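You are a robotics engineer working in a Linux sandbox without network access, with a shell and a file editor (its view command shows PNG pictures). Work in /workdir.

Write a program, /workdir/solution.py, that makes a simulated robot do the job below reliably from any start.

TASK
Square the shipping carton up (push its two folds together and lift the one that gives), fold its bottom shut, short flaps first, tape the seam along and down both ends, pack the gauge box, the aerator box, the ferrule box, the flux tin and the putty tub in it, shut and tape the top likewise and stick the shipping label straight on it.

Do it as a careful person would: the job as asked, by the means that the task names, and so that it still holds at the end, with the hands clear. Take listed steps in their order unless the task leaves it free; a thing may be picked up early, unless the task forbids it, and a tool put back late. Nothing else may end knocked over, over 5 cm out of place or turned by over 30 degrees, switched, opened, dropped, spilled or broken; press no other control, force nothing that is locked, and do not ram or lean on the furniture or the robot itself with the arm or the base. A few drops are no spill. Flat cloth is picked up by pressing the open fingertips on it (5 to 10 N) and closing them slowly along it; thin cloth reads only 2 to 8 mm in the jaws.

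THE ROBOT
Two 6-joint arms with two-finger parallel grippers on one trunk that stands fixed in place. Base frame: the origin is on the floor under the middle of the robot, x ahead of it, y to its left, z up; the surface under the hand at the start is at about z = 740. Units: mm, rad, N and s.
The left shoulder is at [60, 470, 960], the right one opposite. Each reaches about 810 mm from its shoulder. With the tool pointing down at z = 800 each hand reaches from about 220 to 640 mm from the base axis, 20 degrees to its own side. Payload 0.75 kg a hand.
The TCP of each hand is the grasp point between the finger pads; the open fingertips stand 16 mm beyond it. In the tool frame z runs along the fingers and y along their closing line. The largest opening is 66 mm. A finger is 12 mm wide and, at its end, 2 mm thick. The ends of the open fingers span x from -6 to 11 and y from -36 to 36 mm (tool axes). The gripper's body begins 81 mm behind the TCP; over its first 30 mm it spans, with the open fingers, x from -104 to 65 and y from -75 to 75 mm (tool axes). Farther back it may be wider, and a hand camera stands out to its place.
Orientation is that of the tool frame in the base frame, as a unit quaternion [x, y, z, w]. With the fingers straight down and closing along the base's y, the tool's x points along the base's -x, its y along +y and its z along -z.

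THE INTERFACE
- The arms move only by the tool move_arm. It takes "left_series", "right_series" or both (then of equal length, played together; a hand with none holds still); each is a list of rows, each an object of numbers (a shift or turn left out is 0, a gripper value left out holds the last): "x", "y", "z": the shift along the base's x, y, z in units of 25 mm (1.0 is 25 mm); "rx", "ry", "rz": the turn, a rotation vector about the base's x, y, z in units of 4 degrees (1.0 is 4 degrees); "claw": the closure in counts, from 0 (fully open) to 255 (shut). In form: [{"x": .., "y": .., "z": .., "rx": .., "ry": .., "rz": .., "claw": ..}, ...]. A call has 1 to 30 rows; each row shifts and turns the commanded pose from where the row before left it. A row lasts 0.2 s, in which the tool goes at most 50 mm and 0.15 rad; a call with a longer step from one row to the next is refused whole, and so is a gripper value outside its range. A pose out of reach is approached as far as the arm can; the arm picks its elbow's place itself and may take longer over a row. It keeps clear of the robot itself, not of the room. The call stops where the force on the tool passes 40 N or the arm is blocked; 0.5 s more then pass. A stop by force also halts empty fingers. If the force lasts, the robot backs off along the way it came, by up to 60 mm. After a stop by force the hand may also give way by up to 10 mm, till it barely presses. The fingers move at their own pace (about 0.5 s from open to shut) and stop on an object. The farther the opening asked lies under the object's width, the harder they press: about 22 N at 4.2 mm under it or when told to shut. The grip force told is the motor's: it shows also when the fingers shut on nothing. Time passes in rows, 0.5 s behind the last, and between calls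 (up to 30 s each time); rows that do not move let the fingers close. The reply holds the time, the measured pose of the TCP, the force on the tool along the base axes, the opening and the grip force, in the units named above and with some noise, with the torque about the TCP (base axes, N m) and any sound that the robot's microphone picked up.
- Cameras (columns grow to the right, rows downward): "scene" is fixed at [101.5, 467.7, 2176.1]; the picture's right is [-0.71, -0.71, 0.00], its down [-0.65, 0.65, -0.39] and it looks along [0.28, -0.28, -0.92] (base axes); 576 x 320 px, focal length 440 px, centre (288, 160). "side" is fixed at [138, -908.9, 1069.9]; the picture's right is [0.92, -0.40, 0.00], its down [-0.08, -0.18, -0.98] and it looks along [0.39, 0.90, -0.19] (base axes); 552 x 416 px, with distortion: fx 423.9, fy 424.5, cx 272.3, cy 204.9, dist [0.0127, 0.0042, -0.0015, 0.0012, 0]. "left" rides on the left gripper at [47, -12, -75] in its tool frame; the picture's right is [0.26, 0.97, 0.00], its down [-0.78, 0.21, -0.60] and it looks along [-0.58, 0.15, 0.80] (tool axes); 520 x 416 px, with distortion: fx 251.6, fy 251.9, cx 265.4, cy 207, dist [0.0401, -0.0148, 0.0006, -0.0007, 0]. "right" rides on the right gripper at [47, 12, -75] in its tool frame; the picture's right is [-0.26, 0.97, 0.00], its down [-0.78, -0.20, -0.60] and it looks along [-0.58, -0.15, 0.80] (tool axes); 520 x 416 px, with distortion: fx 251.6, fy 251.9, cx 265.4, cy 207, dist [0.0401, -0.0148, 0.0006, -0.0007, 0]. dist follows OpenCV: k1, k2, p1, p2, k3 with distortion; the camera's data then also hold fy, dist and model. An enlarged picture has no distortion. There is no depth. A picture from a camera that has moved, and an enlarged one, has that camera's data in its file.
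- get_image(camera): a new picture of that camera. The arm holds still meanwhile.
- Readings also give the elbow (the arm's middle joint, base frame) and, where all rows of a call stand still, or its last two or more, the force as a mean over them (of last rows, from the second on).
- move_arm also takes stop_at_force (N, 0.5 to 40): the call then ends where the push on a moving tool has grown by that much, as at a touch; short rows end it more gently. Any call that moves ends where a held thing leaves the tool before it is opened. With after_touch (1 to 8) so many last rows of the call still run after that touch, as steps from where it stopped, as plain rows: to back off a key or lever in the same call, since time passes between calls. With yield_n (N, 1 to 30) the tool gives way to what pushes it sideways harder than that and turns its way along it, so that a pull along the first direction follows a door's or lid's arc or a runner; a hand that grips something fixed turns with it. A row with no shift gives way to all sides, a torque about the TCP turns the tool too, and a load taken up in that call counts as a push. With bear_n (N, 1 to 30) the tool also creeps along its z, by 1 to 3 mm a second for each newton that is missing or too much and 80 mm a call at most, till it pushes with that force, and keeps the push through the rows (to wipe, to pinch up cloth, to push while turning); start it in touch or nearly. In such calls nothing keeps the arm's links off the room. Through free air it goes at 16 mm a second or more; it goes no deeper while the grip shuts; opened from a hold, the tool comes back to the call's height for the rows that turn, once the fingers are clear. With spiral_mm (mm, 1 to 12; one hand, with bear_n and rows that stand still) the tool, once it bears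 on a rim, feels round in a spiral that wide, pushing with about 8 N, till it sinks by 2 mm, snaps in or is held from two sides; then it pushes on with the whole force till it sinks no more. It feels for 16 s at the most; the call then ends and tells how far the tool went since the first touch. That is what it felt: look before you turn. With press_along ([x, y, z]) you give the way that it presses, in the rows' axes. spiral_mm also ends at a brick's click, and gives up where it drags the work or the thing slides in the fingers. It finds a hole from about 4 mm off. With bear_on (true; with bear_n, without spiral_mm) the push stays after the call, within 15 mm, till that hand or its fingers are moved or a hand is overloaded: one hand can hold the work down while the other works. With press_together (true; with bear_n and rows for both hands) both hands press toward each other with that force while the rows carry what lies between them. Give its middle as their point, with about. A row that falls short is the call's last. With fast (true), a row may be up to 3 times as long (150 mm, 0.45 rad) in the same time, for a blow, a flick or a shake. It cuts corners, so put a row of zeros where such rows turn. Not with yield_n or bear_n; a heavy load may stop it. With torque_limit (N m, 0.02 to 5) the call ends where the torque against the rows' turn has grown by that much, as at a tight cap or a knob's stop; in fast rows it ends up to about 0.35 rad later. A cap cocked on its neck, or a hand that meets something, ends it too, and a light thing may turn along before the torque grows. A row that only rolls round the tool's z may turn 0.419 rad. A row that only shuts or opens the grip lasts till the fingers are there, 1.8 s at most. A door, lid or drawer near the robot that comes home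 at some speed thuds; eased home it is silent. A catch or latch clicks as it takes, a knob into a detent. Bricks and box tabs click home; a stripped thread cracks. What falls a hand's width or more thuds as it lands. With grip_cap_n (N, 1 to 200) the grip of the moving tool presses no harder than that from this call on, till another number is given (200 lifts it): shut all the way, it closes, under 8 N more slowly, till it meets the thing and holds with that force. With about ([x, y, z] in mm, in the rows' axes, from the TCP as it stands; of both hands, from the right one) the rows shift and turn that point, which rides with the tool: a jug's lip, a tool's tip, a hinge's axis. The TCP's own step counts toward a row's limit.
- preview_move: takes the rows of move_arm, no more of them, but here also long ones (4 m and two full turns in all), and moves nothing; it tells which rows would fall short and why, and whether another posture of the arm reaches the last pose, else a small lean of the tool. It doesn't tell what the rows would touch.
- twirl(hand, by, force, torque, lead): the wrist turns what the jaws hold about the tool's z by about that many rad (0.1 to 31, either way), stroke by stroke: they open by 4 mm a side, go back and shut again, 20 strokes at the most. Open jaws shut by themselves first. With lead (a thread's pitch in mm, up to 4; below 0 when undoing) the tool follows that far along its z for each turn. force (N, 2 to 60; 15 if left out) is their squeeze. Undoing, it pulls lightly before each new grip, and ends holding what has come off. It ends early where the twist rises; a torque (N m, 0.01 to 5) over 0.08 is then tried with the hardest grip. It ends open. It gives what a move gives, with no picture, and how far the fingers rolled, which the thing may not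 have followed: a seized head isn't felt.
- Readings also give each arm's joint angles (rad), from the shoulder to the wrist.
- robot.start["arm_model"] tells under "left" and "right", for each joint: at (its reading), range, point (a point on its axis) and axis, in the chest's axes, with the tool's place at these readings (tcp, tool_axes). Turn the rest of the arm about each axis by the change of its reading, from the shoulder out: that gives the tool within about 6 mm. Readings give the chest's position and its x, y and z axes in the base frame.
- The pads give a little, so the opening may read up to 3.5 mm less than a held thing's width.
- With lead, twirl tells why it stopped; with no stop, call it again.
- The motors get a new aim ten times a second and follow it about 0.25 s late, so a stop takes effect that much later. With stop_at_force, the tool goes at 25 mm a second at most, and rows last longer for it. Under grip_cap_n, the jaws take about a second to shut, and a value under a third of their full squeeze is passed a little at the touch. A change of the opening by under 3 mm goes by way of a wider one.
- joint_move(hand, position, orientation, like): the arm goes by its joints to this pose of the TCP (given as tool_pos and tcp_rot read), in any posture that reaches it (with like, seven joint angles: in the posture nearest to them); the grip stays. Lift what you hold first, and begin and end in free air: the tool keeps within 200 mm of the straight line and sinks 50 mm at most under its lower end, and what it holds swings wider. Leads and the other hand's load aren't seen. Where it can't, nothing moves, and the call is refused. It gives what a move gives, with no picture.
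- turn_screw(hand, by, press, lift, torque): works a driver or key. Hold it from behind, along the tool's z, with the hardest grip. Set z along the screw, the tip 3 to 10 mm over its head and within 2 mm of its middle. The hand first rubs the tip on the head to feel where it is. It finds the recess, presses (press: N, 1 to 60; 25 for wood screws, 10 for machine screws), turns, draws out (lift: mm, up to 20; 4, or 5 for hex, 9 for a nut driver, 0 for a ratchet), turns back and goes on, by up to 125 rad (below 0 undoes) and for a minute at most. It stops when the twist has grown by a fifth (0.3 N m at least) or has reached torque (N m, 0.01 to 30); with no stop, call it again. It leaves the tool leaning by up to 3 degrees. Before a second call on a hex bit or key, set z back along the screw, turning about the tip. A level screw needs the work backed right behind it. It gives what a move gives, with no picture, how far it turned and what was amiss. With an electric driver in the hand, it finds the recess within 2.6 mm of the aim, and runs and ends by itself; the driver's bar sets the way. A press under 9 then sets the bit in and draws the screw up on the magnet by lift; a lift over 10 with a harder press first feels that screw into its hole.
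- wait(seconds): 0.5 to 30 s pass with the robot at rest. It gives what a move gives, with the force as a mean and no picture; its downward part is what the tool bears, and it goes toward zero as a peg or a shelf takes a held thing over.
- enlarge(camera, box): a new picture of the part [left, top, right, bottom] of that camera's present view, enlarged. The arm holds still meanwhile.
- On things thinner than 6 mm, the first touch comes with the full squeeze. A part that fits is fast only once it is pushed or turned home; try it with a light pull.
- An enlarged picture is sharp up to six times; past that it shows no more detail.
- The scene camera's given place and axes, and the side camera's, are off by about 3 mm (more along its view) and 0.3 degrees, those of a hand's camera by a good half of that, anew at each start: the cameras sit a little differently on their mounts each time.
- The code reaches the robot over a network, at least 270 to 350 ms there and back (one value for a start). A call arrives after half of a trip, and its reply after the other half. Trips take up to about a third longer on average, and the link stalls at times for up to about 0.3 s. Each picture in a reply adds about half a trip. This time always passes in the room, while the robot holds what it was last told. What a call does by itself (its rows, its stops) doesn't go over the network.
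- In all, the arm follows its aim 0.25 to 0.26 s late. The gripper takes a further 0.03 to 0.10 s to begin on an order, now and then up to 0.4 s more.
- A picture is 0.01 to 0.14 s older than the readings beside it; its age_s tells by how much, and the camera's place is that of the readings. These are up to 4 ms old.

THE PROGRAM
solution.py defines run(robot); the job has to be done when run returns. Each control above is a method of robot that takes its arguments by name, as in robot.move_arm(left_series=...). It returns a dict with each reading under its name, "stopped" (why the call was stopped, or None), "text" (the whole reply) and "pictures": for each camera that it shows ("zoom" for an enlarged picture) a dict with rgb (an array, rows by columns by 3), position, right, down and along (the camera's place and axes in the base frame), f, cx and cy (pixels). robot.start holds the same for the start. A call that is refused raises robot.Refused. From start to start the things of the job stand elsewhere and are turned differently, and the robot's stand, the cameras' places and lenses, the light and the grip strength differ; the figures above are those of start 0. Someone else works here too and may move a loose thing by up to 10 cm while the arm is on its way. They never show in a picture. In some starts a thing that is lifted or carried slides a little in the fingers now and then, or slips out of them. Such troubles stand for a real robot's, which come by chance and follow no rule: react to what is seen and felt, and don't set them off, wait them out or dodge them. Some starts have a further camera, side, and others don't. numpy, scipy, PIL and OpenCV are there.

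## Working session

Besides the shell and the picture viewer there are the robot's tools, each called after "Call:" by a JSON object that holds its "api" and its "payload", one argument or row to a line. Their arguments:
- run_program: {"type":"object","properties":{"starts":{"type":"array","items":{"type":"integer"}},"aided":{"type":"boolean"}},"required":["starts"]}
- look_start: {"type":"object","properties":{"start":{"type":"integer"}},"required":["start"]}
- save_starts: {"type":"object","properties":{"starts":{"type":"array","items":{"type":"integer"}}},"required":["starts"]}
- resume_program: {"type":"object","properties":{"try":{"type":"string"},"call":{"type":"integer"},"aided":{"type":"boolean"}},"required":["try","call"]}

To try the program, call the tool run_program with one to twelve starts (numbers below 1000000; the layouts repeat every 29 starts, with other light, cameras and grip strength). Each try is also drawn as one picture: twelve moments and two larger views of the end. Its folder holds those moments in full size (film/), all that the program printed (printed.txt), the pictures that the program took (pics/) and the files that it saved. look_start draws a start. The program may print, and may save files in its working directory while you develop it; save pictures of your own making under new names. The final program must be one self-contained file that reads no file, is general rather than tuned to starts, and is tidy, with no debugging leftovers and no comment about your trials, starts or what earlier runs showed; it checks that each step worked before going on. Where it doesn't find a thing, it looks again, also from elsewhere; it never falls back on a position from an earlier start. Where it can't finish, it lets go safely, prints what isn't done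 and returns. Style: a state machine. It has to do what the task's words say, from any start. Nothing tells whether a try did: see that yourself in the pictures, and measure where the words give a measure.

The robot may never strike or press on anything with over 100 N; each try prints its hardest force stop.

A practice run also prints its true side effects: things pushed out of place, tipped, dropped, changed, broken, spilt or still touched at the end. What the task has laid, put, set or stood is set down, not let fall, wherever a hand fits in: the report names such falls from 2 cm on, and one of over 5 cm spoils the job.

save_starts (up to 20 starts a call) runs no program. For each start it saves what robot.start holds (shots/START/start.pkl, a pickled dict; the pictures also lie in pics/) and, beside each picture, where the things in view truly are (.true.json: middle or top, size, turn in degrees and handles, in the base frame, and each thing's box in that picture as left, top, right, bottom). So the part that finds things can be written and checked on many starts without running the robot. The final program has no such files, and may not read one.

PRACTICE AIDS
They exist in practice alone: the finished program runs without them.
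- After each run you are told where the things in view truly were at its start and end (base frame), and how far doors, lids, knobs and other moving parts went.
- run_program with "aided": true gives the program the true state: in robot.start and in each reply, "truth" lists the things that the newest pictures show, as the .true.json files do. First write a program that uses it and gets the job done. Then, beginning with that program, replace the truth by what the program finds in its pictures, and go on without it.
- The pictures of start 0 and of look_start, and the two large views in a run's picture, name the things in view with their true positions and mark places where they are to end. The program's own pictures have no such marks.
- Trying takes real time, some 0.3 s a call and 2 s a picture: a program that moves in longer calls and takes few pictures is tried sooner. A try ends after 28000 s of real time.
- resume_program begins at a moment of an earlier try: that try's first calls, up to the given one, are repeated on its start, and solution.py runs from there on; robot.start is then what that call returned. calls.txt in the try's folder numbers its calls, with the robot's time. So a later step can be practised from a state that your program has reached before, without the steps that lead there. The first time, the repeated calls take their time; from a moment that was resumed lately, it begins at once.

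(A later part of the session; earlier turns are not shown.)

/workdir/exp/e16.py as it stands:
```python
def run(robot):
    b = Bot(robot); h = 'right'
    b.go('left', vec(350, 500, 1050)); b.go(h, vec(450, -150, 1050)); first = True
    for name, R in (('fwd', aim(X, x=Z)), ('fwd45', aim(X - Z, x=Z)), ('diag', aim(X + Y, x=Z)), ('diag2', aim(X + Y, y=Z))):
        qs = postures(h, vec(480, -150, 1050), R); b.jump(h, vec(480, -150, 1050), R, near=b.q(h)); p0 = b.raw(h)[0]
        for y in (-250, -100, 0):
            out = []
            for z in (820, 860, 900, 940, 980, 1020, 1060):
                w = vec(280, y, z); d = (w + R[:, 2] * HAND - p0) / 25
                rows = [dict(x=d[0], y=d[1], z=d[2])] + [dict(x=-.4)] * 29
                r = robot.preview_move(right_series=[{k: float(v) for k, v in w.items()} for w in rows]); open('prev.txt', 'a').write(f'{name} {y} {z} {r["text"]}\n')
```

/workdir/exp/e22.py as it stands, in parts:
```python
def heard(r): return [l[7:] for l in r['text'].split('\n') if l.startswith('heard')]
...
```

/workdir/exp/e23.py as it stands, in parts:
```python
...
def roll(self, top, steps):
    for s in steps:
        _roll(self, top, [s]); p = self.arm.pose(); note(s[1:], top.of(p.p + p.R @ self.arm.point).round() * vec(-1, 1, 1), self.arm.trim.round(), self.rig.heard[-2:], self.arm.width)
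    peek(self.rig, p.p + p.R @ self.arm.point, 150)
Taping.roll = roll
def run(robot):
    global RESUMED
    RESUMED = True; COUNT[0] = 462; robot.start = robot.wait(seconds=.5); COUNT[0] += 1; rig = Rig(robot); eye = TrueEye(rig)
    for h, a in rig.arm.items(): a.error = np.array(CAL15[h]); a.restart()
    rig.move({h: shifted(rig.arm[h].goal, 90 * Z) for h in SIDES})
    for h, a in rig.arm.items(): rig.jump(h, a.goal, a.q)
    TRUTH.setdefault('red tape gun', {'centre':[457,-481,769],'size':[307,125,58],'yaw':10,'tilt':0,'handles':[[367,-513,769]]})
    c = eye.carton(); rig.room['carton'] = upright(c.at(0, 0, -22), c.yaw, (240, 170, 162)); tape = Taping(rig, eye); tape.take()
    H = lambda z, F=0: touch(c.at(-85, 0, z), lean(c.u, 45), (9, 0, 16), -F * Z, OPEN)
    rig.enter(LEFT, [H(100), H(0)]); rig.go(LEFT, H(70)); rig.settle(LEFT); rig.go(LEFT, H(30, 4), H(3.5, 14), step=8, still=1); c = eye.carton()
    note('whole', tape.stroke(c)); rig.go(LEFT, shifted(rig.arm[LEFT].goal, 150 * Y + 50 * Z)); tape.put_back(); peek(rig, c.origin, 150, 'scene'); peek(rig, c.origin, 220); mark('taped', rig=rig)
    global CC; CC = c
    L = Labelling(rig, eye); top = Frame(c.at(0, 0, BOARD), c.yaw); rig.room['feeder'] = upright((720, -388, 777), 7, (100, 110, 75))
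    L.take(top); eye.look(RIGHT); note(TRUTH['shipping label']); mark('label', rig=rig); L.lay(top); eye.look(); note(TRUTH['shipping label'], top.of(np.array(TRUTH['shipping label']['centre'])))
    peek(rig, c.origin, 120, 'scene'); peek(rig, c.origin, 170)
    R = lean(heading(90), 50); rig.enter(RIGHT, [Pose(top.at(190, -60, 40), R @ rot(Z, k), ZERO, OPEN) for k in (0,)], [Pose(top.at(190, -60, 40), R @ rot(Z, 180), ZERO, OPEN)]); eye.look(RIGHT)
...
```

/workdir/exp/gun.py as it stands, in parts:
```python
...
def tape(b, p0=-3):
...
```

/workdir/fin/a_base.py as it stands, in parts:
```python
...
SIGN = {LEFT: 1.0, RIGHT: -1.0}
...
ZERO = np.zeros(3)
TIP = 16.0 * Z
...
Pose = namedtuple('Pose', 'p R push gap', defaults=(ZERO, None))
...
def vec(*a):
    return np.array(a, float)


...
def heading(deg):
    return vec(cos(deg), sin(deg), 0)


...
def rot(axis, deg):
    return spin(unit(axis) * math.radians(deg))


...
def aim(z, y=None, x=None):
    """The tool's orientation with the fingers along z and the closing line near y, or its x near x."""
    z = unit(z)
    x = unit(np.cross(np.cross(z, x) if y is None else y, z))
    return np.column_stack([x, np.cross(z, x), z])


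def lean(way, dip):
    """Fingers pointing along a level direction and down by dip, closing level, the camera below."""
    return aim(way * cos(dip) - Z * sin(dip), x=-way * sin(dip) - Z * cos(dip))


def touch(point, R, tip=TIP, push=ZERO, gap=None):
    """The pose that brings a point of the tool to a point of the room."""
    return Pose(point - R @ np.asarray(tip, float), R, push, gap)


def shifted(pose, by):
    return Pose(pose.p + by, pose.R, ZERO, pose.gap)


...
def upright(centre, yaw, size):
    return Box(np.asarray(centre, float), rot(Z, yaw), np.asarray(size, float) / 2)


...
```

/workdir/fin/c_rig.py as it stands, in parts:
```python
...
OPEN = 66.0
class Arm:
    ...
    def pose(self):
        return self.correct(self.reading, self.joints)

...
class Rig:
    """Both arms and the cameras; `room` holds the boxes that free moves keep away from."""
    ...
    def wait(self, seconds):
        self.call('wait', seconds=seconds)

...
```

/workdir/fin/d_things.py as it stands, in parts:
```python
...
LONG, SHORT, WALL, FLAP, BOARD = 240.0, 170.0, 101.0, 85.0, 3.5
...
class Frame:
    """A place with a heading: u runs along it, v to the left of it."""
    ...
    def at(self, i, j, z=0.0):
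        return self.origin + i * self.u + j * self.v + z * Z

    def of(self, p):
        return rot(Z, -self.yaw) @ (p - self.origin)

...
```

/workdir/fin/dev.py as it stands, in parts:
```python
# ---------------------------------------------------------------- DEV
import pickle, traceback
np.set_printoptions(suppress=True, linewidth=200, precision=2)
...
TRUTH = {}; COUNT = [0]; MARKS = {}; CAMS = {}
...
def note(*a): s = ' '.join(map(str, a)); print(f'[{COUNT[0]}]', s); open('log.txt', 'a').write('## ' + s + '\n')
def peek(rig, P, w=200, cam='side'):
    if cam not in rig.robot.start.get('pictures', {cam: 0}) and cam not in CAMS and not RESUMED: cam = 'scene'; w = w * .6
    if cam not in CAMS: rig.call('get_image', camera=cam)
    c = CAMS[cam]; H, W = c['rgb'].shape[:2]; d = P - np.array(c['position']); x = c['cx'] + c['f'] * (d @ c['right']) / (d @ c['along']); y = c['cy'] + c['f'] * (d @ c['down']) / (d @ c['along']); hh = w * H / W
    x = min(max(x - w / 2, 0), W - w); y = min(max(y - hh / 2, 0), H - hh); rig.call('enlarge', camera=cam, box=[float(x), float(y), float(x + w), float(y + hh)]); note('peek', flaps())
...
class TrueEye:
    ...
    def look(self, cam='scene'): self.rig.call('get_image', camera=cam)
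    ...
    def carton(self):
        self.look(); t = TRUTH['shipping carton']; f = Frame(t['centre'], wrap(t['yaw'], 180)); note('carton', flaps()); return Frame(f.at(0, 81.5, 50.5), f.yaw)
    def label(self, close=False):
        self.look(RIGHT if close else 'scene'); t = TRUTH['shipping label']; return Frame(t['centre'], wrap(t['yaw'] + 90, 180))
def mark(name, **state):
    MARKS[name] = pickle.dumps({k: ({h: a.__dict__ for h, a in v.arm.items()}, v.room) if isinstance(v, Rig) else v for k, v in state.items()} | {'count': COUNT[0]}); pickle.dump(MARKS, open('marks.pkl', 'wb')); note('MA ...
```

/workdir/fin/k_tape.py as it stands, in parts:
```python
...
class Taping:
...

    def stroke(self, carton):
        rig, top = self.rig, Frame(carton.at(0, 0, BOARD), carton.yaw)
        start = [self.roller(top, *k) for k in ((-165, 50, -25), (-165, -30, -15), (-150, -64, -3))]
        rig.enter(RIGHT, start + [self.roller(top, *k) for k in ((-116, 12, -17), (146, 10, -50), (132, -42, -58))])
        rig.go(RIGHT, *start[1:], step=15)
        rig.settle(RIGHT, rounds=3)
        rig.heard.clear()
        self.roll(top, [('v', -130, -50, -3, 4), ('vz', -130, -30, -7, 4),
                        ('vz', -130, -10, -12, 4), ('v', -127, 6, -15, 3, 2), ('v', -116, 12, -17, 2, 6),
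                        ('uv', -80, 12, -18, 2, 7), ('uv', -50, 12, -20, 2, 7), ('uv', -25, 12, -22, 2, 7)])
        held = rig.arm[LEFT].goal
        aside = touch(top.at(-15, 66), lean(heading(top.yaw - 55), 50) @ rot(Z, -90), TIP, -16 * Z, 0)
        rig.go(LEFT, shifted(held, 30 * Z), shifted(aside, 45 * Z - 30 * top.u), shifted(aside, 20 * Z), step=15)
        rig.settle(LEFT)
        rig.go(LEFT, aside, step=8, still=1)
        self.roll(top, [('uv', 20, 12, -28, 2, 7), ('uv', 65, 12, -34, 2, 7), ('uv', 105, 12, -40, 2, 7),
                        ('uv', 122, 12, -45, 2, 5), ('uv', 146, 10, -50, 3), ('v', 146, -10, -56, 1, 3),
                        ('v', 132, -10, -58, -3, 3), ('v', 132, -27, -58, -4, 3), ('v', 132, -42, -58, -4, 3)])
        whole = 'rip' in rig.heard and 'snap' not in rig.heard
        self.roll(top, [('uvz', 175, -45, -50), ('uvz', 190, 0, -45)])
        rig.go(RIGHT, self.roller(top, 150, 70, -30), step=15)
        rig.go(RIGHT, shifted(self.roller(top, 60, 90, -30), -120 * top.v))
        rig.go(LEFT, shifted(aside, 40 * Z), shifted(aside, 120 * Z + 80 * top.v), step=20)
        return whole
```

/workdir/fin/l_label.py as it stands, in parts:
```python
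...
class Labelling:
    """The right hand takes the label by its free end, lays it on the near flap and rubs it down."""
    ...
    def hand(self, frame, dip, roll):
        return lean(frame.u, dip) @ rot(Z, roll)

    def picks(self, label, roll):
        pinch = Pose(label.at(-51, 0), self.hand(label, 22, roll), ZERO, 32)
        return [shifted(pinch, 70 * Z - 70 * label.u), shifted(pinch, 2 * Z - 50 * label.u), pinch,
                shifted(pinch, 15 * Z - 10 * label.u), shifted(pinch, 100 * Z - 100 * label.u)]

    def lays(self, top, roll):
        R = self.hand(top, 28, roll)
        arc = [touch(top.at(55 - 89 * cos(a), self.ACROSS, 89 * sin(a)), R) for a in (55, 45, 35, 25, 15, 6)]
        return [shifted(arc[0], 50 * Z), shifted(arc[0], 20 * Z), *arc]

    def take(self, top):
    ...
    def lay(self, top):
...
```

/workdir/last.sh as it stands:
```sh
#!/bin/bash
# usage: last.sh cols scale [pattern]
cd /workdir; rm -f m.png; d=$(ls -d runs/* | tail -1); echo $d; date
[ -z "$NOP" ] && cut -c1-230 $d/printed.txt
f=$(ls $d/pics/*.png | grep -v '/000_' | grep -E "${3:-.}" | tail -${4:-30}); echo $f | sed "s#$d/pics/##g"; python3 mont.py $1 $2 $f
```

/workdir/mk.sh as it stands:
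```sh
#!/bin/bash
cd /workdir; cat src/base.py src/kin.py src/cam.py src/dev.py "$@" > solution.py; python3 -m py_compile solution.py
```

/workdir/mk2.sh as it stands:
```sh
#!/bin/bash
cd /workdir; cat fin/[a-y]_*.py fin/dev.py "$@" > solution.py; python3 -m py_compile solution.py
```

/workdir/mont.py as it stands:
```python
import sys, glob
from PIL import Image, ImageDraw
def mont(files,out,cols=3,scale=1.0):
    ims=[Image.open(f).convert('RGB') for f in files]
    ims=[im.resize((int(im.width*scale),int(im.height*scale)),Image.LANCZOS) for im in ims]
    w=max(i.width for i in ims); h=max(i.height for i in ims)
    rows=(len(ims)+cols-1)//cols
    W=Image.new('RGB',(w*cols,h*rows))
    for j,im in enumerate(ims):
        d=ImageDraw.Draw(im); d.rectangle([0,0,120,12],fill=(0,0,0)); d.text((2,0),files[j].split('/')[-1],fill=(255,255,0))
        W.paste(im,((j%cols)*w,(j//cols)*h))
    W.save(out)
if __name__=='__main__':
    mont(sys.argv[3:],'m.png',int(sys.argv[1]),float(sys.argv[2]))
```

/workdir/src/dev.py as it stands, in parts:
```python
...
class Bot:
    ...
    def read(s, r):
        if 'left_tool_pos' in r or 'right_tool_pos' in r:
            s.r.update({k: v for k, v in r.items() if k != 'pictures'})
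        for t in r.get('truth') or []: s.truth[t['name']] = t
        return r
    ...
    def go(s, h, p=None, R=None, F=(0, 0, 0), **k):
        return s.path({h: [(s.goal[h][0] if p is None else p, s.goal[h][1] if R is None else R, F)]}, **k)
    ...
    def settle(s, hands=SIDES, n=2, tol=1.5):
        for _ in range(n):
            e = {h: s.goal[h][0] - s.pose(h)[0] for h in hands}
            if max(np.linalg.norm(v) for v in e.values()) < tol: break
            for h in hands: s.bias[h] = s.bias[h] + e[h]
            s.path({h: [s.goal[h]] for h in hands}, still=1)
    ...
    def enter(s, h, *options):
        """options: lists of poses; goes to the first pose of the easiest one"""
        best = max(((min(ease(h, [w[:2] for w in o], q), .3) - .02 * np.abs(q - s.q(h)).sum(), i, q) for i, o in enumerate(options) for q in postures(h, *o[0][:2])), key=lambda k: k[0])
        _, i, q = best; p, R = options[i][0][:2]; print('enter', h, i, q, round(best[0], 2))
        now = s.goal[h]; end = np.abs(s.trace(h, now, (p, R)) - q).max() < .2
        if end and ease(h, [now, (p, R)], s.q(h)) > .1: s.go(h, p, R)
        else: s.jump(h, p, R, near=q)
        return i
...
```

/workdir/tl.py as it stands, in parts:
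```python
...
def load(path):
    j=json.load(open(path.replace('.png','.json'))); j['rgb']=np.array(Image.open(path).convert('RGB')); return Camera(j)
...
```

```bash
cd /workdir && cut -c1-200 runs/024_*/printed.txt | head -36; ls exp; grep -n "def tape" -A22 exp/e16.py | cut -c1-260 | head -50
```

```text
    bb=90 fb=90 lb=90 lw=90 rb=90 [[411.0, -197.0, 876.0], -27.0, 90]
glide [-0.48 -0.28  2.39  0.81  0.62  1.91] [ 0.56  0.31  1.03 -0.02  1.08 -0.67] [array([ 608., -509.,  936.]), array([ 625., -337., 1025.]), array([ 582., -237., 1027.]), array([ 562., -212.,  984.]
UNREACH right [ 601.8  -196.04 1103.03] [ 0.33  0.67  0.59  0.39  1.43 -0.78]
UNREACH right [ 597.19 -195.25 1111.18] [ 0.33  0.67  0.59  0.39  1.43 -0.78]
MARK ready 193
UNREACH right [ 594.9  -194.08 1111.18] [ 0.33  0.67  0.59  0.39  1.43 -0.78]
[194]  r p[ 583. -187. 1079.] e[-3.  2.  1.] r[-1.  4. -1.] F[10. -1. -6.] T[-0.4 -1.   0.2] w22.7
    bb=90 fb=90 lb=90 lw=90 rb=90 [[411.0, -197.0, 876.0], -27.0, 90]
    {'red tape gun': ([599.0, -210.0, 1014.0], -57.0, 87)}
[197]  r p[ 555. -169. 1126.] e[-3.  6.  1.] r[-1.  5. -1.] F[14.  1. -2.] T[-0.1 -0.8  0.3] w23.0
     ['heard: rip']
    bb=90 fb=90 lb=90 lw=90 rb=90 [[411.0, -197.0, 876.0], -27.0, 90]
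    {'red tape gun': ([580.0, -195.0, 1065.0], -38.0, 87)}
[199]  r p[ 442. -110. 1147.] e[-11.  11.   4.] r[-1.  5. -1.] F[10.  8.  6.] T[-0.1  0.1  0.2] w21.9
     ['heard: rip, rip, rip']
    bb=90 fb=90 lb=90 lw=90 rb=90 [[411.0, -197.0, 876.0], -27.0, 90]
    {'red tape gun': ([473.0, -138.0, 1091.0], -36.0, 87)}
MARK half 200
[204] side l p[459. -50. 946.] e[-3.  3. -1.] r[ 0.  1. -1.] F[ 4. -3. 21.] T[-0.1  0.1 -0.1] w0.0
[204]  r p[ 441. -110. 1147.] e[-12.  12.   4.] r[-1.  5. -1.] F[7. 5. 3.] T[ 0.  -0.   0.1] w21.9
    bb=90 fb=90 lb=90 lw=90 rb=90 [[412.0, -196.0, 876.0], -27.0, 90]
    {'red tape gun': ([472.0, -138.0, 1091.0], -35.0, 88)}
MARK side 205
[207]  r p[ 243.  -15. 1115.] e[-22.  10.  -4.] r[-1.  5. -1.] F[ 0. -6. -5.] T[0.  0.4 0. ] w21.7
    bb=90 fb=90 lb=90 lw=90 rb=90 [[412.0, -196.0, 876.0], -27.0, 90]
    {'red tape gun': ([290.0, -48.0, 1074.0], -30.0, 88)}
[210]  r p[ 224.   -1. 1060.] e[ 8. -0. 40.] r[-4. -5.  1.] F[-0.  2. 14.] T[-1.  -1.9  0.3] w24.4
    bb=90 fb=90 lb=90 lw=90 rb=90 [[411.0, -197.0, 876.0], -27.0, 90]
    {'red tape gun': ([285.0, -36.0, 1049.0], -28.0, 82)}
MARK end 211
[212]  r p[ 257.  -22. 1083.] e[15. -8. 42.] r[-5. -5.  1.] F[-2.  0.  9.] T[-0.7 -1.8  0.1] w24.7
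     ['heard: rip']
    bb=90 fb=90 lb=90 lw=90 rb=90 [[411.0, -198.0, 876.0], -27.0, 90]
    {'red tape gun': ([316.0, -58.0, 1062.0], -30.0, 80)}
[214]  r p[ 282.  -34. 1104.] e[18. -9. 49.] r[-4. -6.  1.] F[-3. -1.  8.] T[-0.9 -1.5 -0.2] w25.1
    bb=90 fb=90 lb=90 lw=90 rb=90 [[411.0, -198.0, 876.0], -27.0, 90]
box2.py
e1.py
e10.py
e11.py
e12.py
e13.py
e14.py
e15.py
e16.py
e17.py
e18.py
e19.py
e2.py
e20.py
e21.py
e22.py
e23.py
e3.py
e4.py
e5.py
e6.py
e7.py
e8.py
e9.py
flip.py
gun.py
pack.py
sq.py
sq2.py
top.py
```

```bash
cd /workdir && grep -n -i "mark\|pickle" src/*.py mk.sh | cut -c1-240 | head; ls runs/039_start15; tail -5 runs/039_start15/calls.txt; cat exp/sq2.py | cut -c1-250
```

```text
src/dev.py:2:import json, pickle
src/dev.py:13:        s.marks = {}; s.mem = {}
src/dev.py:15:            s.__dict__.update(pickle.load(open('/workdir/runs/%s/marks.pkl' % RESUME[0], 'rb'))[RESUME[1]]); s.cams = {}; return
src/dev.py:149:    def save(s): pickle.dump(s.log, open('log.pkl', 'wb')); pickle.dump(s.marks, open('marks.pkl', 'wb'))
src/dev.py:150:    def mark(s, name):
src/dev.py:151:        s.marks[name] = pickle.loads(pickle.dumps({k: v for k, v in s.__dict__.items() if k not in ('robot', 'cams', 'marks', 'log')})); print('MARK', name, s.n)
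calls.txt
film
film.png
log.txt
pics
printed.txt
solution.py
499 1048.0 s move_arm
500 1050.4 s move_arm
501 1050.8 s get_image
502 1051.3 s enlarge
503 1054.3 s move_arm
def theta(b): b.pic('scene'); b.carton(); return b.truth['shipping carton left wall']['now']
def spread(b, forces, top, hold, S=50):
    o, u, v = frame(b)
    RL = aim(-Z * sin(50) + u * cos(50), x=v)
    stop = lambda shift, F=(0, 0, 0), up=0: pt(o + (shift - 121) * u + (4 + up) * Z, RL, (5, 0, 16), F)
    def fold(th, r=170): return o + (120 + S) * u + 4 * Z + r * (u * cos(th) + Z * sin(th))
    RR = lambda el: aim(-Z * sin(el) - u * cos(el), x=u)
    push = lambda th, el, F=(0, 0, 0), out=0, r=170: pt(fold(th, r) + out * u + 4 * min(1, th / 40) * (u * sin(th) - Z * cos(th)), RR(el), (-4, 0, 10), F)
    b.enter('left', [up(stop(-10), 150), stop(0), stop(S)]); b.enter('right', [up(push(2, 60, out=15), 150), push(2, 60), push(2, 82), push(70, 45), push(100, 40)])
    b.path({'left': [stop(-10, up=20)], 'right': [up(push(2, 60, out=15), 20)]}, claw={'left': 255}); b.settle()
    b.path({'left': [stop(-10, -2 * Z)], 'right': [up(push(2, 60, out=15), 1)]}, step=8, still=1)
    b.go('left', *stop(S, -2 * Z + 3 * u), step=10); b.go('left', *stop(S, -18 * Z + 10 * u), step=10, still=1)
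    diag = lambda th, f: -f * unit((240 + 170 * cos(th)) * u + 170 * sin(th) * Z)
    for F in forces:
        b.path({'right': [push(2, 60, out=10), push(2, 60, -4 * u)]}, step=6, still=1)
        b.path({'right': [push(th, el, -f * F * u) for f, th, el in ((.7, 3, 62), (1, 4, 66), (1, 6, 72), (1, 8, 76), (.9, 12, 76))]}, step=5, turn=2, still=1); b.show(f'pushed{F}', ['right'])
        if theta(b) > 6: break
        b.go('right', *push(12, 76, out=15))
    A = [t for t in (18, 28, 38, 50, 62, 72, 80, 90, 100, 110) if t <= top]
    arc = lambda t: push(t, np.interp(t, [12, 38], [76, 45]), diag(t, np.interp(t, [18, 38, 70, 100], [6, 2, 3, 5])), r=np.interp(t, [30, 60], [170, 158]))
    b.path({'right': [arc(t) for t in A]}, step=10, still=1); b.show('arc', ['right']); b.zp('side', o + 45 * u + 70 * Z, 330); b.carton()
    if hold: b.call('wait', seconds=hold)
    b.path({'right': [push(t, 45, r=150) for t in np.linspace(top, 25, 6)[1:]] + [push(22, 45, r=190)], 'left': [stop(S, -4 * Z)]}, step=12)
    b.path({'right': [up(push(22, 45, r=190), 120)], 'left': [stop(S - 15, up=20), stop(S - 40, up=150)]}); theta(b)
def flap(h, A, M, th, be, s=110, r=62, back=0, tool=None, tau=None):
    u, v, k = M.T; d = u * cos(th) + k * sin(th); n = (k * cos(th) - u * sin(th)) * SIGN[h]; tb = be if tool is None else tool
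    fl = -1 if h == 'right' and tau is None else 1; tau = (17 if h == 'right' else 0) if tau is None else tau
    R = aim((v * cos(tb) - n * sin(tb)) * cos(tau) - d * sin(tau), x=-d * fl)
    return (A + (h == 'right') * 233 * u + s * d + 1.75 * n - 47.5 * v + r * (n * sin(be) - v * cos(be)) - back * R[:, 2], R)
def stand(b, C1, a1, over=138):
    th = b.truth['shipping carton left wall']['now']; o, u, v = frame(b); A = o - 116.5 * u + 3.5 * Z; M = np.column_stack([u, v, Z])
    look = lambda P, w=330: (b.zp('side', P, w), b.carton())
    da = math.degrees(math.atan2(np.cross(u, vec(cos(a1), sin(a1), 0))[2], u @ vec(cos(a1), sin(a1), 0)))
    def turned(h, k, th=None, lift=0, back=0):
        th = np.interp(k, [.3, .6, 1], [t1, max(t1, 70), 90]) if th is None else th
        N = rot(Z, da * k - max(0, th - 90) * .9) @ rot(u, -90 * k) @ M; c = (o + 81.5 * u * cos(t1)) * (1 - k) + C1 * k; c[2] = TABLE + lift + 136 * sin(90 * k) + 85 * cos(90 * k) * sin(th)
        return flap(h, c - 116.5 * N[:, 0] - 81.5 * (N[:, 0] * cos(th) + N[:, 2] * sin(th)), N, th, 15 + 5 * k if h == 'left' else 15 - 5 * k, back=back)
    tilt = np.interp(th, [20, 60], [35, 15]); t1 = max(th, 62)
    first = lambda back: flap('left', A, M, th, 0, r=78, back=back, tool=tilt)
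    rest = lambda h: [turned(h, k, lift=15) for k in (0, .3, .6, 1)] + [turned(h, 1, over, 15)]
    b.enter('left', [up(first(50), 100), first(50), first(0), flap('left', A, M, t1, 15)] + rest('left'))
    b.go('left', *first(45), claw={'left': 70}); b.settle(['left']); b.go('left', *first(0), step=8, still=1); b.show('in', ['left']); look(o - 100 * v + 50 * Z, 200)
    b.go('left', *flap('left', A, M, th, tilt * .6, tool=tilt, r=68), step=8); b.claw('left', 255); b.show('shut', ['left'])
    b.path({'left': [flap('left', A, M, t, np.interp(t, [th, t1 + .1], [tilt, 15]), r=66) for t in np.linspace(th, t1, 5)]}, step=12, still=1); b.show('raised', ['left']); look(o + 50 * Z)
    second = lambda back: flap('right', A, M, t1, 0, r=62, back=back, tool=15)
    b.enter('right', [up(second(70), 80), second(70), second(0)] + rest('right'))
    b.go('right', *second(60), claw={'right': 0}); b.settle(['right']); b.go('right', *second(0), step=10); b.go('right', *flap('right', A, M, t1, 15), claw={'right': 255}, step=5, still=2); b.show('both'); look(o + 50 * Z)
    both = lambda *a, **k: {h: [turned(h, *a, **k)] for h in SIDES}
    b.path({h: [turned(h, k, lift=15) for k in (0, .15, .3, .5)] for h in SIDES}, step=15, turn=5); b.show('half'); look(C1 + 140 * Z)
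    b.path({h: [turned(h, k, lift=15) for k in (.7, .85, 1)] for h in SIDES}, step=15, turn=5); b.show('hang'); look(C1 + 140 * Z)
    b.path({h: [turned(h, 1, t, 15) for t in np.linspace(90, over, 5)] for h in SIDES}, step=15, turn=5, still=2); b.show('over'); theta(b)
    b.path({h: [turned(h, 1, t, 15) for t in np.linspace(over, 90, 5)] for h in SIDES}, step=15, turn=5)
    b.path(both(1, lift=-2), step=5, still=1); b.path(both(1, lift=-2), claw={h: 100 for h in SIDES}, still=2); b.path(both(1, back=50), step=15); look(C1 + 140 * Z); b.mark('upright')

def place(b, C1, a1):
    C, u, v = box(b); th = b.truth['shipping carton left wall']['now']; da = math.degrees(math.atan2(np.cross(u, vec(cos(a1), sin(a1), 0))[2], u @ vec(cos(a1), sin(a1), 0)))
    def at(h, k, be, lift=0, back=0):
        uu = rot(Z, da * k) @ u; N = np.column_stack([uu, -Z, np.cross(Z, uu)]); t = th + (90 - th) * k; c = C + k * (C1 - C) * vec(1, 1, 0) + lift * Z
        return flap(h, c - 116.5 * uu - 81.5 * (uu * cos(t) + N[:, 2] * sin(t)), N, t, be, s=81.5, back=back, tau=-10)
    b.path({h: [(vec(330, SIGN[h] * 280, 1080), b.goal[h][1])] for h in SIDES})
    for h in SIDES: b.enter(h, [(vec(330, SIGN[h] * 280, 1080), at(h, 0, 15)[1]), at(h, 0, 15, back=75), at(h, 0, 15), at(h, 1, 20)]); b.go(h, *at(h, 0, 15, back=75))
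    b.path({h: [at(h, 0, 12, back=45)] for h in SIDES}, claw={h: 0 for h in SIDES}); b.settle(); b.path({h: [at(h, 0, 12)] for h in SIDES}, step=10); b.path({h: [at(h, 0, 12)] for h in SIDES}, claw={h: 255 for h in SIDES}, still=3); b.show('regrip')
    b.path({h: [at(h, 0, 15, 12), at(h, 1, 20, 12), at(h, 1, 20, -2)] for h in SIDES}, step=12, turn=4, still=1); b.path({h: [at(h, 1, 20, -2)] for h in SIDES}, claw={h: 50 for h in SIDES}, still=2)
    b.path({h: [at(h, 1, 20, back=50)] for h in SIDES}, step=15); b.zp('side', C1 + 140 * Z, 300); b.carton(); b.mark('placed')
```

```bash
cd /workdir && python3 - <<'EOF'
s=open('fin/k_tape.py').read()
s=s.replace('''    def stroke(self, carton):
        rig, top = self.rig, Frame(carton.at(0, 0, BOARD), carton.yaw)
''','''    def holds(self, top):
        """The left hand on both flaps at the seam's end, on its way from there, and on the far flap's edge."""
        seam = touch(top.at(-85, 0), lean(top.u, 45), (9, 0, 16), -14 * Z, OPEN)
        aside = touch(top.at(-15, 66), lean(heading(top.yaw - 55), 50) @ rot(Z, -90), TIP, -16 * Z, 0)
        return seam, [shifted(seam, 30 * Z), shifted(aside, 45 * Z - 30 * top.u), shifted(aside, 20 * Z)], aside

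    def hold(self, top):
        rig = self.rig
        seam, between, aside = self.holds(top)
        rig.enter(LEFT, [shifted(seam, 100 * Z), seam, *between, aside])
        rig.go(LEFT, shifted(seam, 70 * Z))
        rig.settle(LEFT)
        rig.go(LEFT, shifted(seam, 27 * Z)._replace(push=-4 * Z), seam, step=8, still=1)

    def stroke(self, top):
        rig = self.rig
''')
s=s.replace('''        held = rig.arm[LEFT].goal
        aside = touch(top.at(-15, 66), lean(heading(top.yaw - 55), 50) @ rot(Z, -90), TIP, -16 * Z, 0)
        rig.go(LEFT, shifted(held, 30 * Z), shifted(aside, 45 * Z - 30 * top.u), shifted(aside, 20 * Z), step=15)
''','''        _, between, aside = self.holds(top)
        rig.go(LEFT, *between, step=15)
''')
open('fin/k_tape.py','w').write(s)
s=open('fin/dev.py').read()
s+='''
def resume(robot, run, name):
    global RESUMED
    RESUMED = True; st = pickle.loads(pickle.load(open(f'/workdir/runs/{run}/marks.pkl', 'rb'))[name]); COUNT[0] = st.pop('count')
    if 'left_tool_pos' not in robot.start: robot.start = robot.wait(seconds=.5); COUNT[0] += 1
    rig = Rig(robot); arms, rig.room = st.pop('rig'); TRUTH.update(st.pop('truth'))
    for h, a in rig.arm.items(): a.__dict__.update(arms[h]); a.read(robot.start)
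    return rig, st
'''
s=s.replace("| {'count': COUNT[0]})","| {'count': COUNT[0], 'truth': TRUTH})")
s=s.replace("def mark(name, **state):\n","def mark(name, **state):\n    if 'rig' in state: state['rig'].wait(.5)\n")
s=s.replace("import pickle, traceback","import pickle, traceback, sys, types\n_m = sys.modules['_sol'] = types.ModuleType('_sol')\nfor _c in (Pose, Box, Frame): _c.__module__ = '_sol'; setattr(_m, _c.__name__, _c)")
open('fin/dev.py','w').write(s)
s=open('exp/e23.py').read()
a=s.index("    H = lambda"); b=s.index("    note('whole'")
s=s[:a]+"    top = Frame(c.at(0, 0, BOARD), c.yaw); tape.hold(top); mark('held', rig=rig, in_hand=tape.in_hand, home=tape.home, c=c)\n"+s[b:].replace("tape.stroke(c)","tape.stroke(top)").replace("mark('taped', rig=rig)","mark('taped', rig=rig, c=c)").replace("mark('label', rig=rig)","mark('label', rig=rig, c=c)")
s=s.replace("self.rig.heard[-2:], self.arm.width)\n","self.rig.heard[-1:], self.arm.width)\n        if s[1] == -130 and s[2] < -20: peek(self.rig, p.p + p.R @ self.arm.point + 30 * Z, 130)\n")
open('exp/e23.py','w').write(s)
EOF
./mk2.sh exp/e23.py
```

```text
(no output)
```

Call:
{"api": "resume_program", "payload": {
  "try": "035_start15",
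  "call": 462,
  "aided": true
}}

```text
start 15: the program crashed; ended at 1160 s after 87 calls; force stops 1, the hardest at 40 N; side effects: sold putty on the floor; sold gun is still touched; sold putty was dropped, not set down; picture: runs/040_start15/film.png
truly, at the start (base frame, mm): shipping carton middle [488.0, -7.0, 742.0], turned -87.0 degrees; gauge box middle [335.0, 358.0, 758.0], turned 168.0 degrees; shipping carton inside top [443.0, -10.0, 828.0], turned -87.0 degrees; aerator box middle [601.0, 275.0, 755.0], turned -17.0 degrees; ferrule box middle [498.0, 234.0, 754.0], turned 122.0 degrees; flux tin middle [503.0, 367.0, 752.0], turned -37.0 degrees; putty tub middle [379.0, 246.0, 759.0], turned 8.0 degrees; shipping label middle [698.0, -391.0, 815.0], turned -83.0 degrees; shipping carton front bottom flap middle [394.0, -12.0, 742.0], turned to 0.0 degrees (shut 90.0, open 0.0); shipping carton left bottom flap middle [396.0, 23.0, 749.0], turned to 0.0 degrees (shut 90.0, open 0.0); shipping carton back bottom flap middle [402.0, -182.0, 752.0], turned to 0.0 degrees (shut 90.0, open 0.0); shipping carton left wall middle [486.0, 28.0, 749.0], turned to 2.0 degrees (shut 90.0, open 0.0); shipping carton right bottom flap middle [408.0, -217.0, 745.0], turned to -0.0 degrees (shut 90.0, open 0.0); shipping carton back wall middle [496.0, -177.0, 752.0], turned to 178.0 degrees (shut 90.0, open 0.0); shipping carton right wall middle [498.0, -212.0, 745.0], turned to 2.0 degrees (shut 90.0, open 0.0); shipping carton left top flap middle [576.0, 32.0, 749.0], turned to 0.0 degrees (shut 90.0, open 0.0)
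truly, at the end (base frame, mm): shipping carton middle [359.0, -170.0, 792.0], turned 151.0 degrees; aerator box middle [601.0, 275.0, 755.0], turned -17.0 degrees; shipping label middle [698.0, -391.0, 815.0], turned -83.0 degrees; label feeder middle [724.0, -388.0, 777.0], turned -83.0 degrees; red tape gun middle [469.0, -480.0, 772.0], turned 6.0 degrees; shipping carton left wall middle [508.0, -152.0, 792.0], turned to 89.8 degrees (shut 90.0, open 0.0); shipping carton left top flap middle [470.0, -131.0, 838.0], turned to 90.9 degrees (shut 90.0, open 0.0); shipping carton back top flap middle [421.0, -55.0, 843.0], turned to 90.3 degrees (shut 90.0, open 0.0); shipping carton back wall middle [442.0, -17.0, 792.0], turned to 90.2 degrees (shut 90.0, open 0.0); shipping carton right top flap middle [332.0, -56.0, 839.0], turned to 90.0 degrees (shut 90.0, open 0.0); shipping carton front top flap middle [380.0, -132.0, 843.0], turned to 90.0 degrees (shut 90.0, open 0.0); shipping carton front bottom flap middle [380.0, -132.0, 742.0], turned to 90.0 degrees (shut 90.0, open 0.0); shipping carton right wall middle [294.0, -35.0, 792.0], turned to 89.8 degrees (shut 90.0, open 0.0); leaflet middle [793.0, 28.0, 873.0], turned -97.0 degrees
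truly, parts that move: shipping carton front bottom flap turns from 90 (shut) to 0 (open) degrees: 0 at the start, 0 to 90 on the way, 90 at the end; shipping carton left bottom flap turns from 90 (shut) to 0 (open) degrees: 0 at the start, 0 to 89.8 on the way, 89.8 at the end; shipping carton back bottom flap turns from 90 (shut) to 0 (open) degrees: 0 at the start, 0 to 90 on the way, 90 at the end; shipping carton left wall turns from 90 (shut) to 0 (open) degrees: 2 at the start, 2 to 89.8 on the way, 89.8 at the end; shipping carton right bottom flap turns from 90 (shut) to 0 (open) degrees: -0 at the start, -0 to -0 on the way, -0 at the end; shipping carton back wall turns from 90 (shut) to 0 (open) degrees: 178 at the start, 90.2 to 178 on the way, 90.2 at the end; shipping carton right wall turns from 90 (shut) to 0 (open) degrees: 2 at the start, 2 to 89.8 on the way, 89.8 at the end; shipping carton left top flap turns from 90 (shut) to 0 (open) degrees: 0 at the start, 0 to 91 on the way, 90.9 at the end
, rip'] 22.7
[506] (-50, 12, -20, 2, 7) [-46.   1.  11.] [12. -7.  7.] ['rip'] 22.7
[507] (-25, 12, -22, 2, 7) [-22.  -1.  10.] [14. -7.  7.] ['rip'] 22.7
[508] peek bb=90 bt=90 fb=90 ft=90 lb=90 lt=91 lw=90 rt=90 [[357.0, -171.0, 792.0], 151.0, 90]
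[513] (20, 12, -28, 2, 7) [23. -3.  9.] [17. -6.  7.] ['rip, rip'] 22.4
[514] (65, 12, -34, 2, 7) [65.  0.  7.] [17. -7.  7.] ['rip, rip'] 22.2
[515] (105, 12, -40, 2, 7) [105.  -1.   5.] [18. -6.  7.] ['rip, rip'] 22.2
[516] (122, 12, -45, 2, 5) [120.   0.   4.] [16. -6.  7.] ['rip, rip'] 22.1
[517] (146, 10, -50, 3) [146.   5.  10.] [15. -9.  7.] ['rip, rip'] 21.7
[518] (146, -10, -56, 1, 3) [139.  -3. -17.] [16. -7.  7.] ['rip, rip'] 21.7
[519] (132, -10, -58, -3, 3) [125.  -1. -14.] [16. -6.  7.] ['snap, rip'] 22.8
[520] (132, -27, -58, -4, 3) [125.   1. -29.] [16. -7.  7.] ['rip'] 22.8
[521] (132, -42, -58, -4, 3) [124.  -1. -44.] [16. -6.  7.] ['snap, rip'] 22.8
[522] peek bb=90 bt=90 fb=90 ft=90 lb=90 lt=91 lw=90 rt=90 [[359.0, -172.0, 792.0], 151.0, 90]
[523] (175, -45, -50) [156.   5. -39.] [ 3. -2.  3.] ['snap, rip'] 22.7
[524] (190, 0, -45) [185.   1.   1.] [ 0. -1.  3.] ['snap, rip'] 23.1
[525] peek bb=90 bt=90 fb=90 ft=90 lb=90 lt=91 lw=90 rt=90 [[359.0, -172.0, 792.0], 151.0, 90]
[528] whole True
[539] gun [456.0, -483.0, 769.0] 9.0
[540] peek bb=90 bt=90 fb=90 ft=90 lb=90 lt=91 lw=90 rt=90 [[359.0, -170.0, 792.0], 151.0, 90]
[541] peek bb=90 bt=90 fb=90 ft=90 lb=90 lt=91 lw=90 rt=90 [[359.0, -170.0, 792.0], 151.0, 90]
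[542] MARK taped
Traceback (most recent call last):
  File "solution.py", line 767, in run
    L.take(top); eye.look(RIGHT); note(TRUTH['shipping label']); mark('label', rig=rig, c=c); L.lay(top); eye.look(); note(TRUTH['shipping label'], top.of(np.array(TRUTH['shipping label']['centre'])))
    ~~~~~~^^^^^
  File "solution.py", line 675, in take
    rig.settle(RIGHT)
    ~~~~~~~~~~^^^^^^^
  File "solution.py", line 374, in settle
    self.move({h: self.arm[h].goal for h in off}, still=1)
    ~~~~~~~~~^^^^^^^^^^^^^^^^^^^^^^^^^^^^^^^^^^^^^^^^^^^^^
  File "solution.py", line 357, in move
    raise Trouble('a move was cut short: ' + why[:90])
<run_path>.Trouble: a move was cut short: stopped in row 2 (right hand): the force on the tool passed its limit at 40 N (the reading
```

```bash
cd /workdir && head -20 runs/040_start15/printed.txt | cut -c1-140 | tail -15; tail -16 runs/040_start15/log.txt | cut -c1-250; NOP=1 ./last.sh 3 0.8 'zoom|right' 9
```

```text
[499] peek bb=90 bt=90 fb=90 ft=90 lb=90 lt=91 lw=90 rt=90 [[357.0, -171.0, 792.0], 151.0, 90]
[500] (-130, -30, -7, 4) [-121.    2.  -33.] [ 2. -2.  5.] ['rip'] 22.1
[501] peek bb=90 bt=90 fb=90 ft=90 lb=90 lt=91 lw=90 rt=90 [[357.0, -171.0, 792.0], 151.0, 90]
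[502] (-130, -10, -12, 4) [-120.    1.  -14.] [ 2. -3.  7.] ['rip'] 22.1
[503] (-127, 6, -15, 3, 2) [-116.    2.    5.] [ 1. -4.  7.] ['rip'] 22.1
[504] (-116, 12, -17, 2, 6) [-111.   -5.    8.] [ 3. -1.  7.] ['rip'] 22.1
[505] (-80, 12, -18, 2, 7) [-69.   1.  11.] [10. -5.  7.] ['snap, rip'] 22.7
[506] (-50, 12, -20, 2, 7) [-46.   1.  11.] [12. -7.  7.] ['rip'] 22.7
[507] (-25, 12, -22, 2, 7) [-22.  -1.  10.] [14. -7.  7.] ['rip'] 22.7
[508] peek bb=90 bt=90 fb=90 ft=90 lb=90 lt=91 lw=90 rt=90 [[357.0, -171.0, 792.0], 151.0, 90]
[513] (20, 12, -28, 2, 7) [23. -3.  9.] [17. -6.  7.] ['rip, rip'] 22.4
[514] (65, 12, -34, 2, 7) [65.  0.  7.] [17. -7.  7.] ['rip, rip'] 22.2
[515] (105, 12, -40, 2, 7) [105.  -1.   5.] [18. -6.  7.] ['rip, rip'] 22.2
[516] (122, 12, -45, 2, 5) [120.   0.   4.] [16. -6.  7.] ['rip, rip'] 22.1
[517] (146, 10, -50, 3) [146.   5.  10.] [15. -9.  7.] ['rip, rip'] 21.7
## peek bb=90 bt=90 fb=90 ft=90 lb=90 lt=91 lw=90 rt=90 [[359.0, -170.0, 792.0], 151.0, 90]
== 542 wait  t1145.1
## MARK taped
== 543 get_image scene
== 544 move_arm 30 r t1152.9
   r p[ 584. -447.  875.] miss[ 5. 41.  0.] r24 trim[0. 0. 0.] F[-6. -1.  2.] push[0. 0. 0.] w65.5 q[ 0.04  0.37  2.17  0.13 -0.47 -1.33]
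== 545 move_arm 3 r t1154.5
   r p[ 590. -401.  876.] miss[-1. -4. -0.] r0 trim[0. 0. 0.] F[-5. -2.  3.] push[0. 0. 0.] w31.7 q[ 0.11  0.41  2.16  0.06 -0.59 -1.64]
== 546 get_image right
== 547 move_arm 5 r t1156.9
   r p[ 620. -393.  829.] miss[ -8.  -8. -17.] r2 trim[0. 0. 0.] F[-9.  1. 17.] push[0. 0. 0.] w31.7 q[ 0.12  0.62  2.03  0.05 -0.7  -1.63]
== 548 move_arm 2 r t1158.2
   r p[ 619. -391.  835.] miss[ -6. -11. -24.] r6 trim[ -8.  -8. -17.] F[-6.  5. 33.] push[0. 0. 0.] w31.7 q[ 0.11  0.64  2.05  0.01 -0.79 -1.62]
== 549 move_arm 2 r t1159.5
   r p[ 620. -390.  837.] miss[ -7. -12. -26.] r7 trim[ -9. -12. -26.] F[ 0. -0.  1.] push[0. 0. 0.] w31.7 q[ 0.11  0.64  2.05  0.   -0.8  -1.61]
   !! stopped in row 2 (right hand): the force on the tool passed its limit at 40 N (the readings are from after the stop); the commanded pose is now the measured one
runs/040_start15
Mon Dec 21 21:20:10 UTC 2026
567_zoom.png 569_zoom.png 576_zoom.png 591_zoom.png 594_zoom.png 599_right.png 609_zoom.png 610_zoom.png 615_right.png
```

View /workdir/m.png

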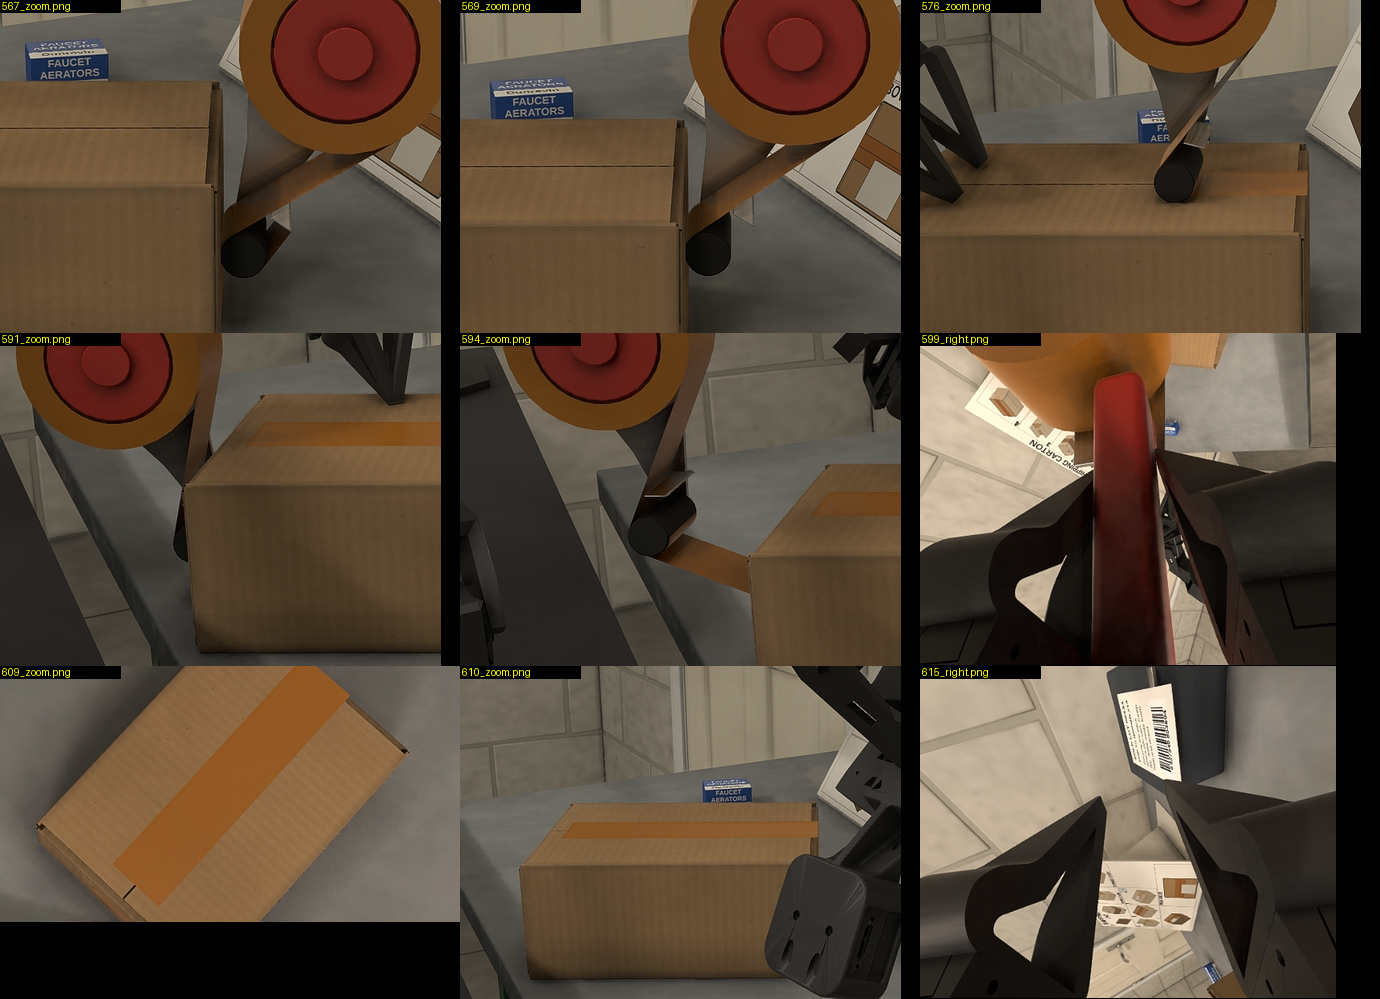

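```bash
cd /workdir && python3 - <<'EOF'
s=open('fin/l_label.py').read()
s=s.replace("pinch = Pose(label.at(-51, 0), self.hand(label, 22, roll), ZERO, 32)","pinch = touch(label.at(-37, 0, 2), self.hand(label, 42, roll), gap=40)")
s=s.replace("shifted(pinch, 2 * Z - 50 * label.u)","shifted(pinch, 4 * Z - 35 * label.u)")
s=s.replace("self.hand(top, 28, roll)","self.hand(top, 30, roll)")
open('fin/l_label.py','w').write(s)
EOF
cat > exp/e24.py <<'EOF'
def run(robot):
    global CC
    rig, st = resume(robot, '040_start15', 'taped'); eye = TrueEye(rig); c = CC = st['c']; top = Frame(c.at(0, 0, BOARD), c.yaw)
    def view(h, P, eyes):
        plans = []
        for E in eyes:
            for k in range(0, 360, 45):
                R = aim(P - E, x=-Z) @ rot(Z, k) @ rot(vec(-.15 * SIGN[h], -.58, 0), -36.8); plans.append([Pose(E - R @ vec(47, -12 * SIGN[h], -75), R, ZERO, OPEN)])
        rig.enter(h, *plans, but=()); eye.look(h); peek(rig, P, 200, h)
    view(RIGHT, top.at(120, 0, -20), [top.at(230, v, 130) for v in (-150, -100)])
    view(LEFT, top.at(-120, 0, -20), [top.at(-230, v, 130) for v in (100, 150)])
    rig.enter(LEFT, [Pose(vec(380, 300, 990), lean(X, 90))])
    L = Labelling(rig, eye); rig.room['feeder'] = upright((724, -388, 777), 7, (110, 100, 75))
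    L.take(top); eye.look(RIGHT); note(TRUTH['shipping label']); mark('label', rig=rig, c=c); L.lay(top); eye.look(); note(TRUTH['shipping label'], top.of(np.array(TRUTH['shipping label']['centre'])))
    peek(rig, c.origin, 120, 'scene'); peek(rig, c.origin, 170); mark('laid', rig=rig, c=c)
_follow = Rig.follow
def follow(self, paths, **k):
    n = len(paths[RIGHT])
    for i in range(0, n, 2): _follow(self, {RIGHT: paths[RIGHT][i:i + 2]}, **k); peek(self, CC.at(0, -40, 30), 170)
Rig.follow = follow
_grip = Rig.grip
def grip(self, g): peek(self, self.arm[RIGHT].pose().p, 90); _grip(self, g); peek(self, self.arm[RIGHT].pose().p, 90)
Rig.grip = grip
EOF
./mk2.sh exp/e24.py
```

```text
(no output)
```

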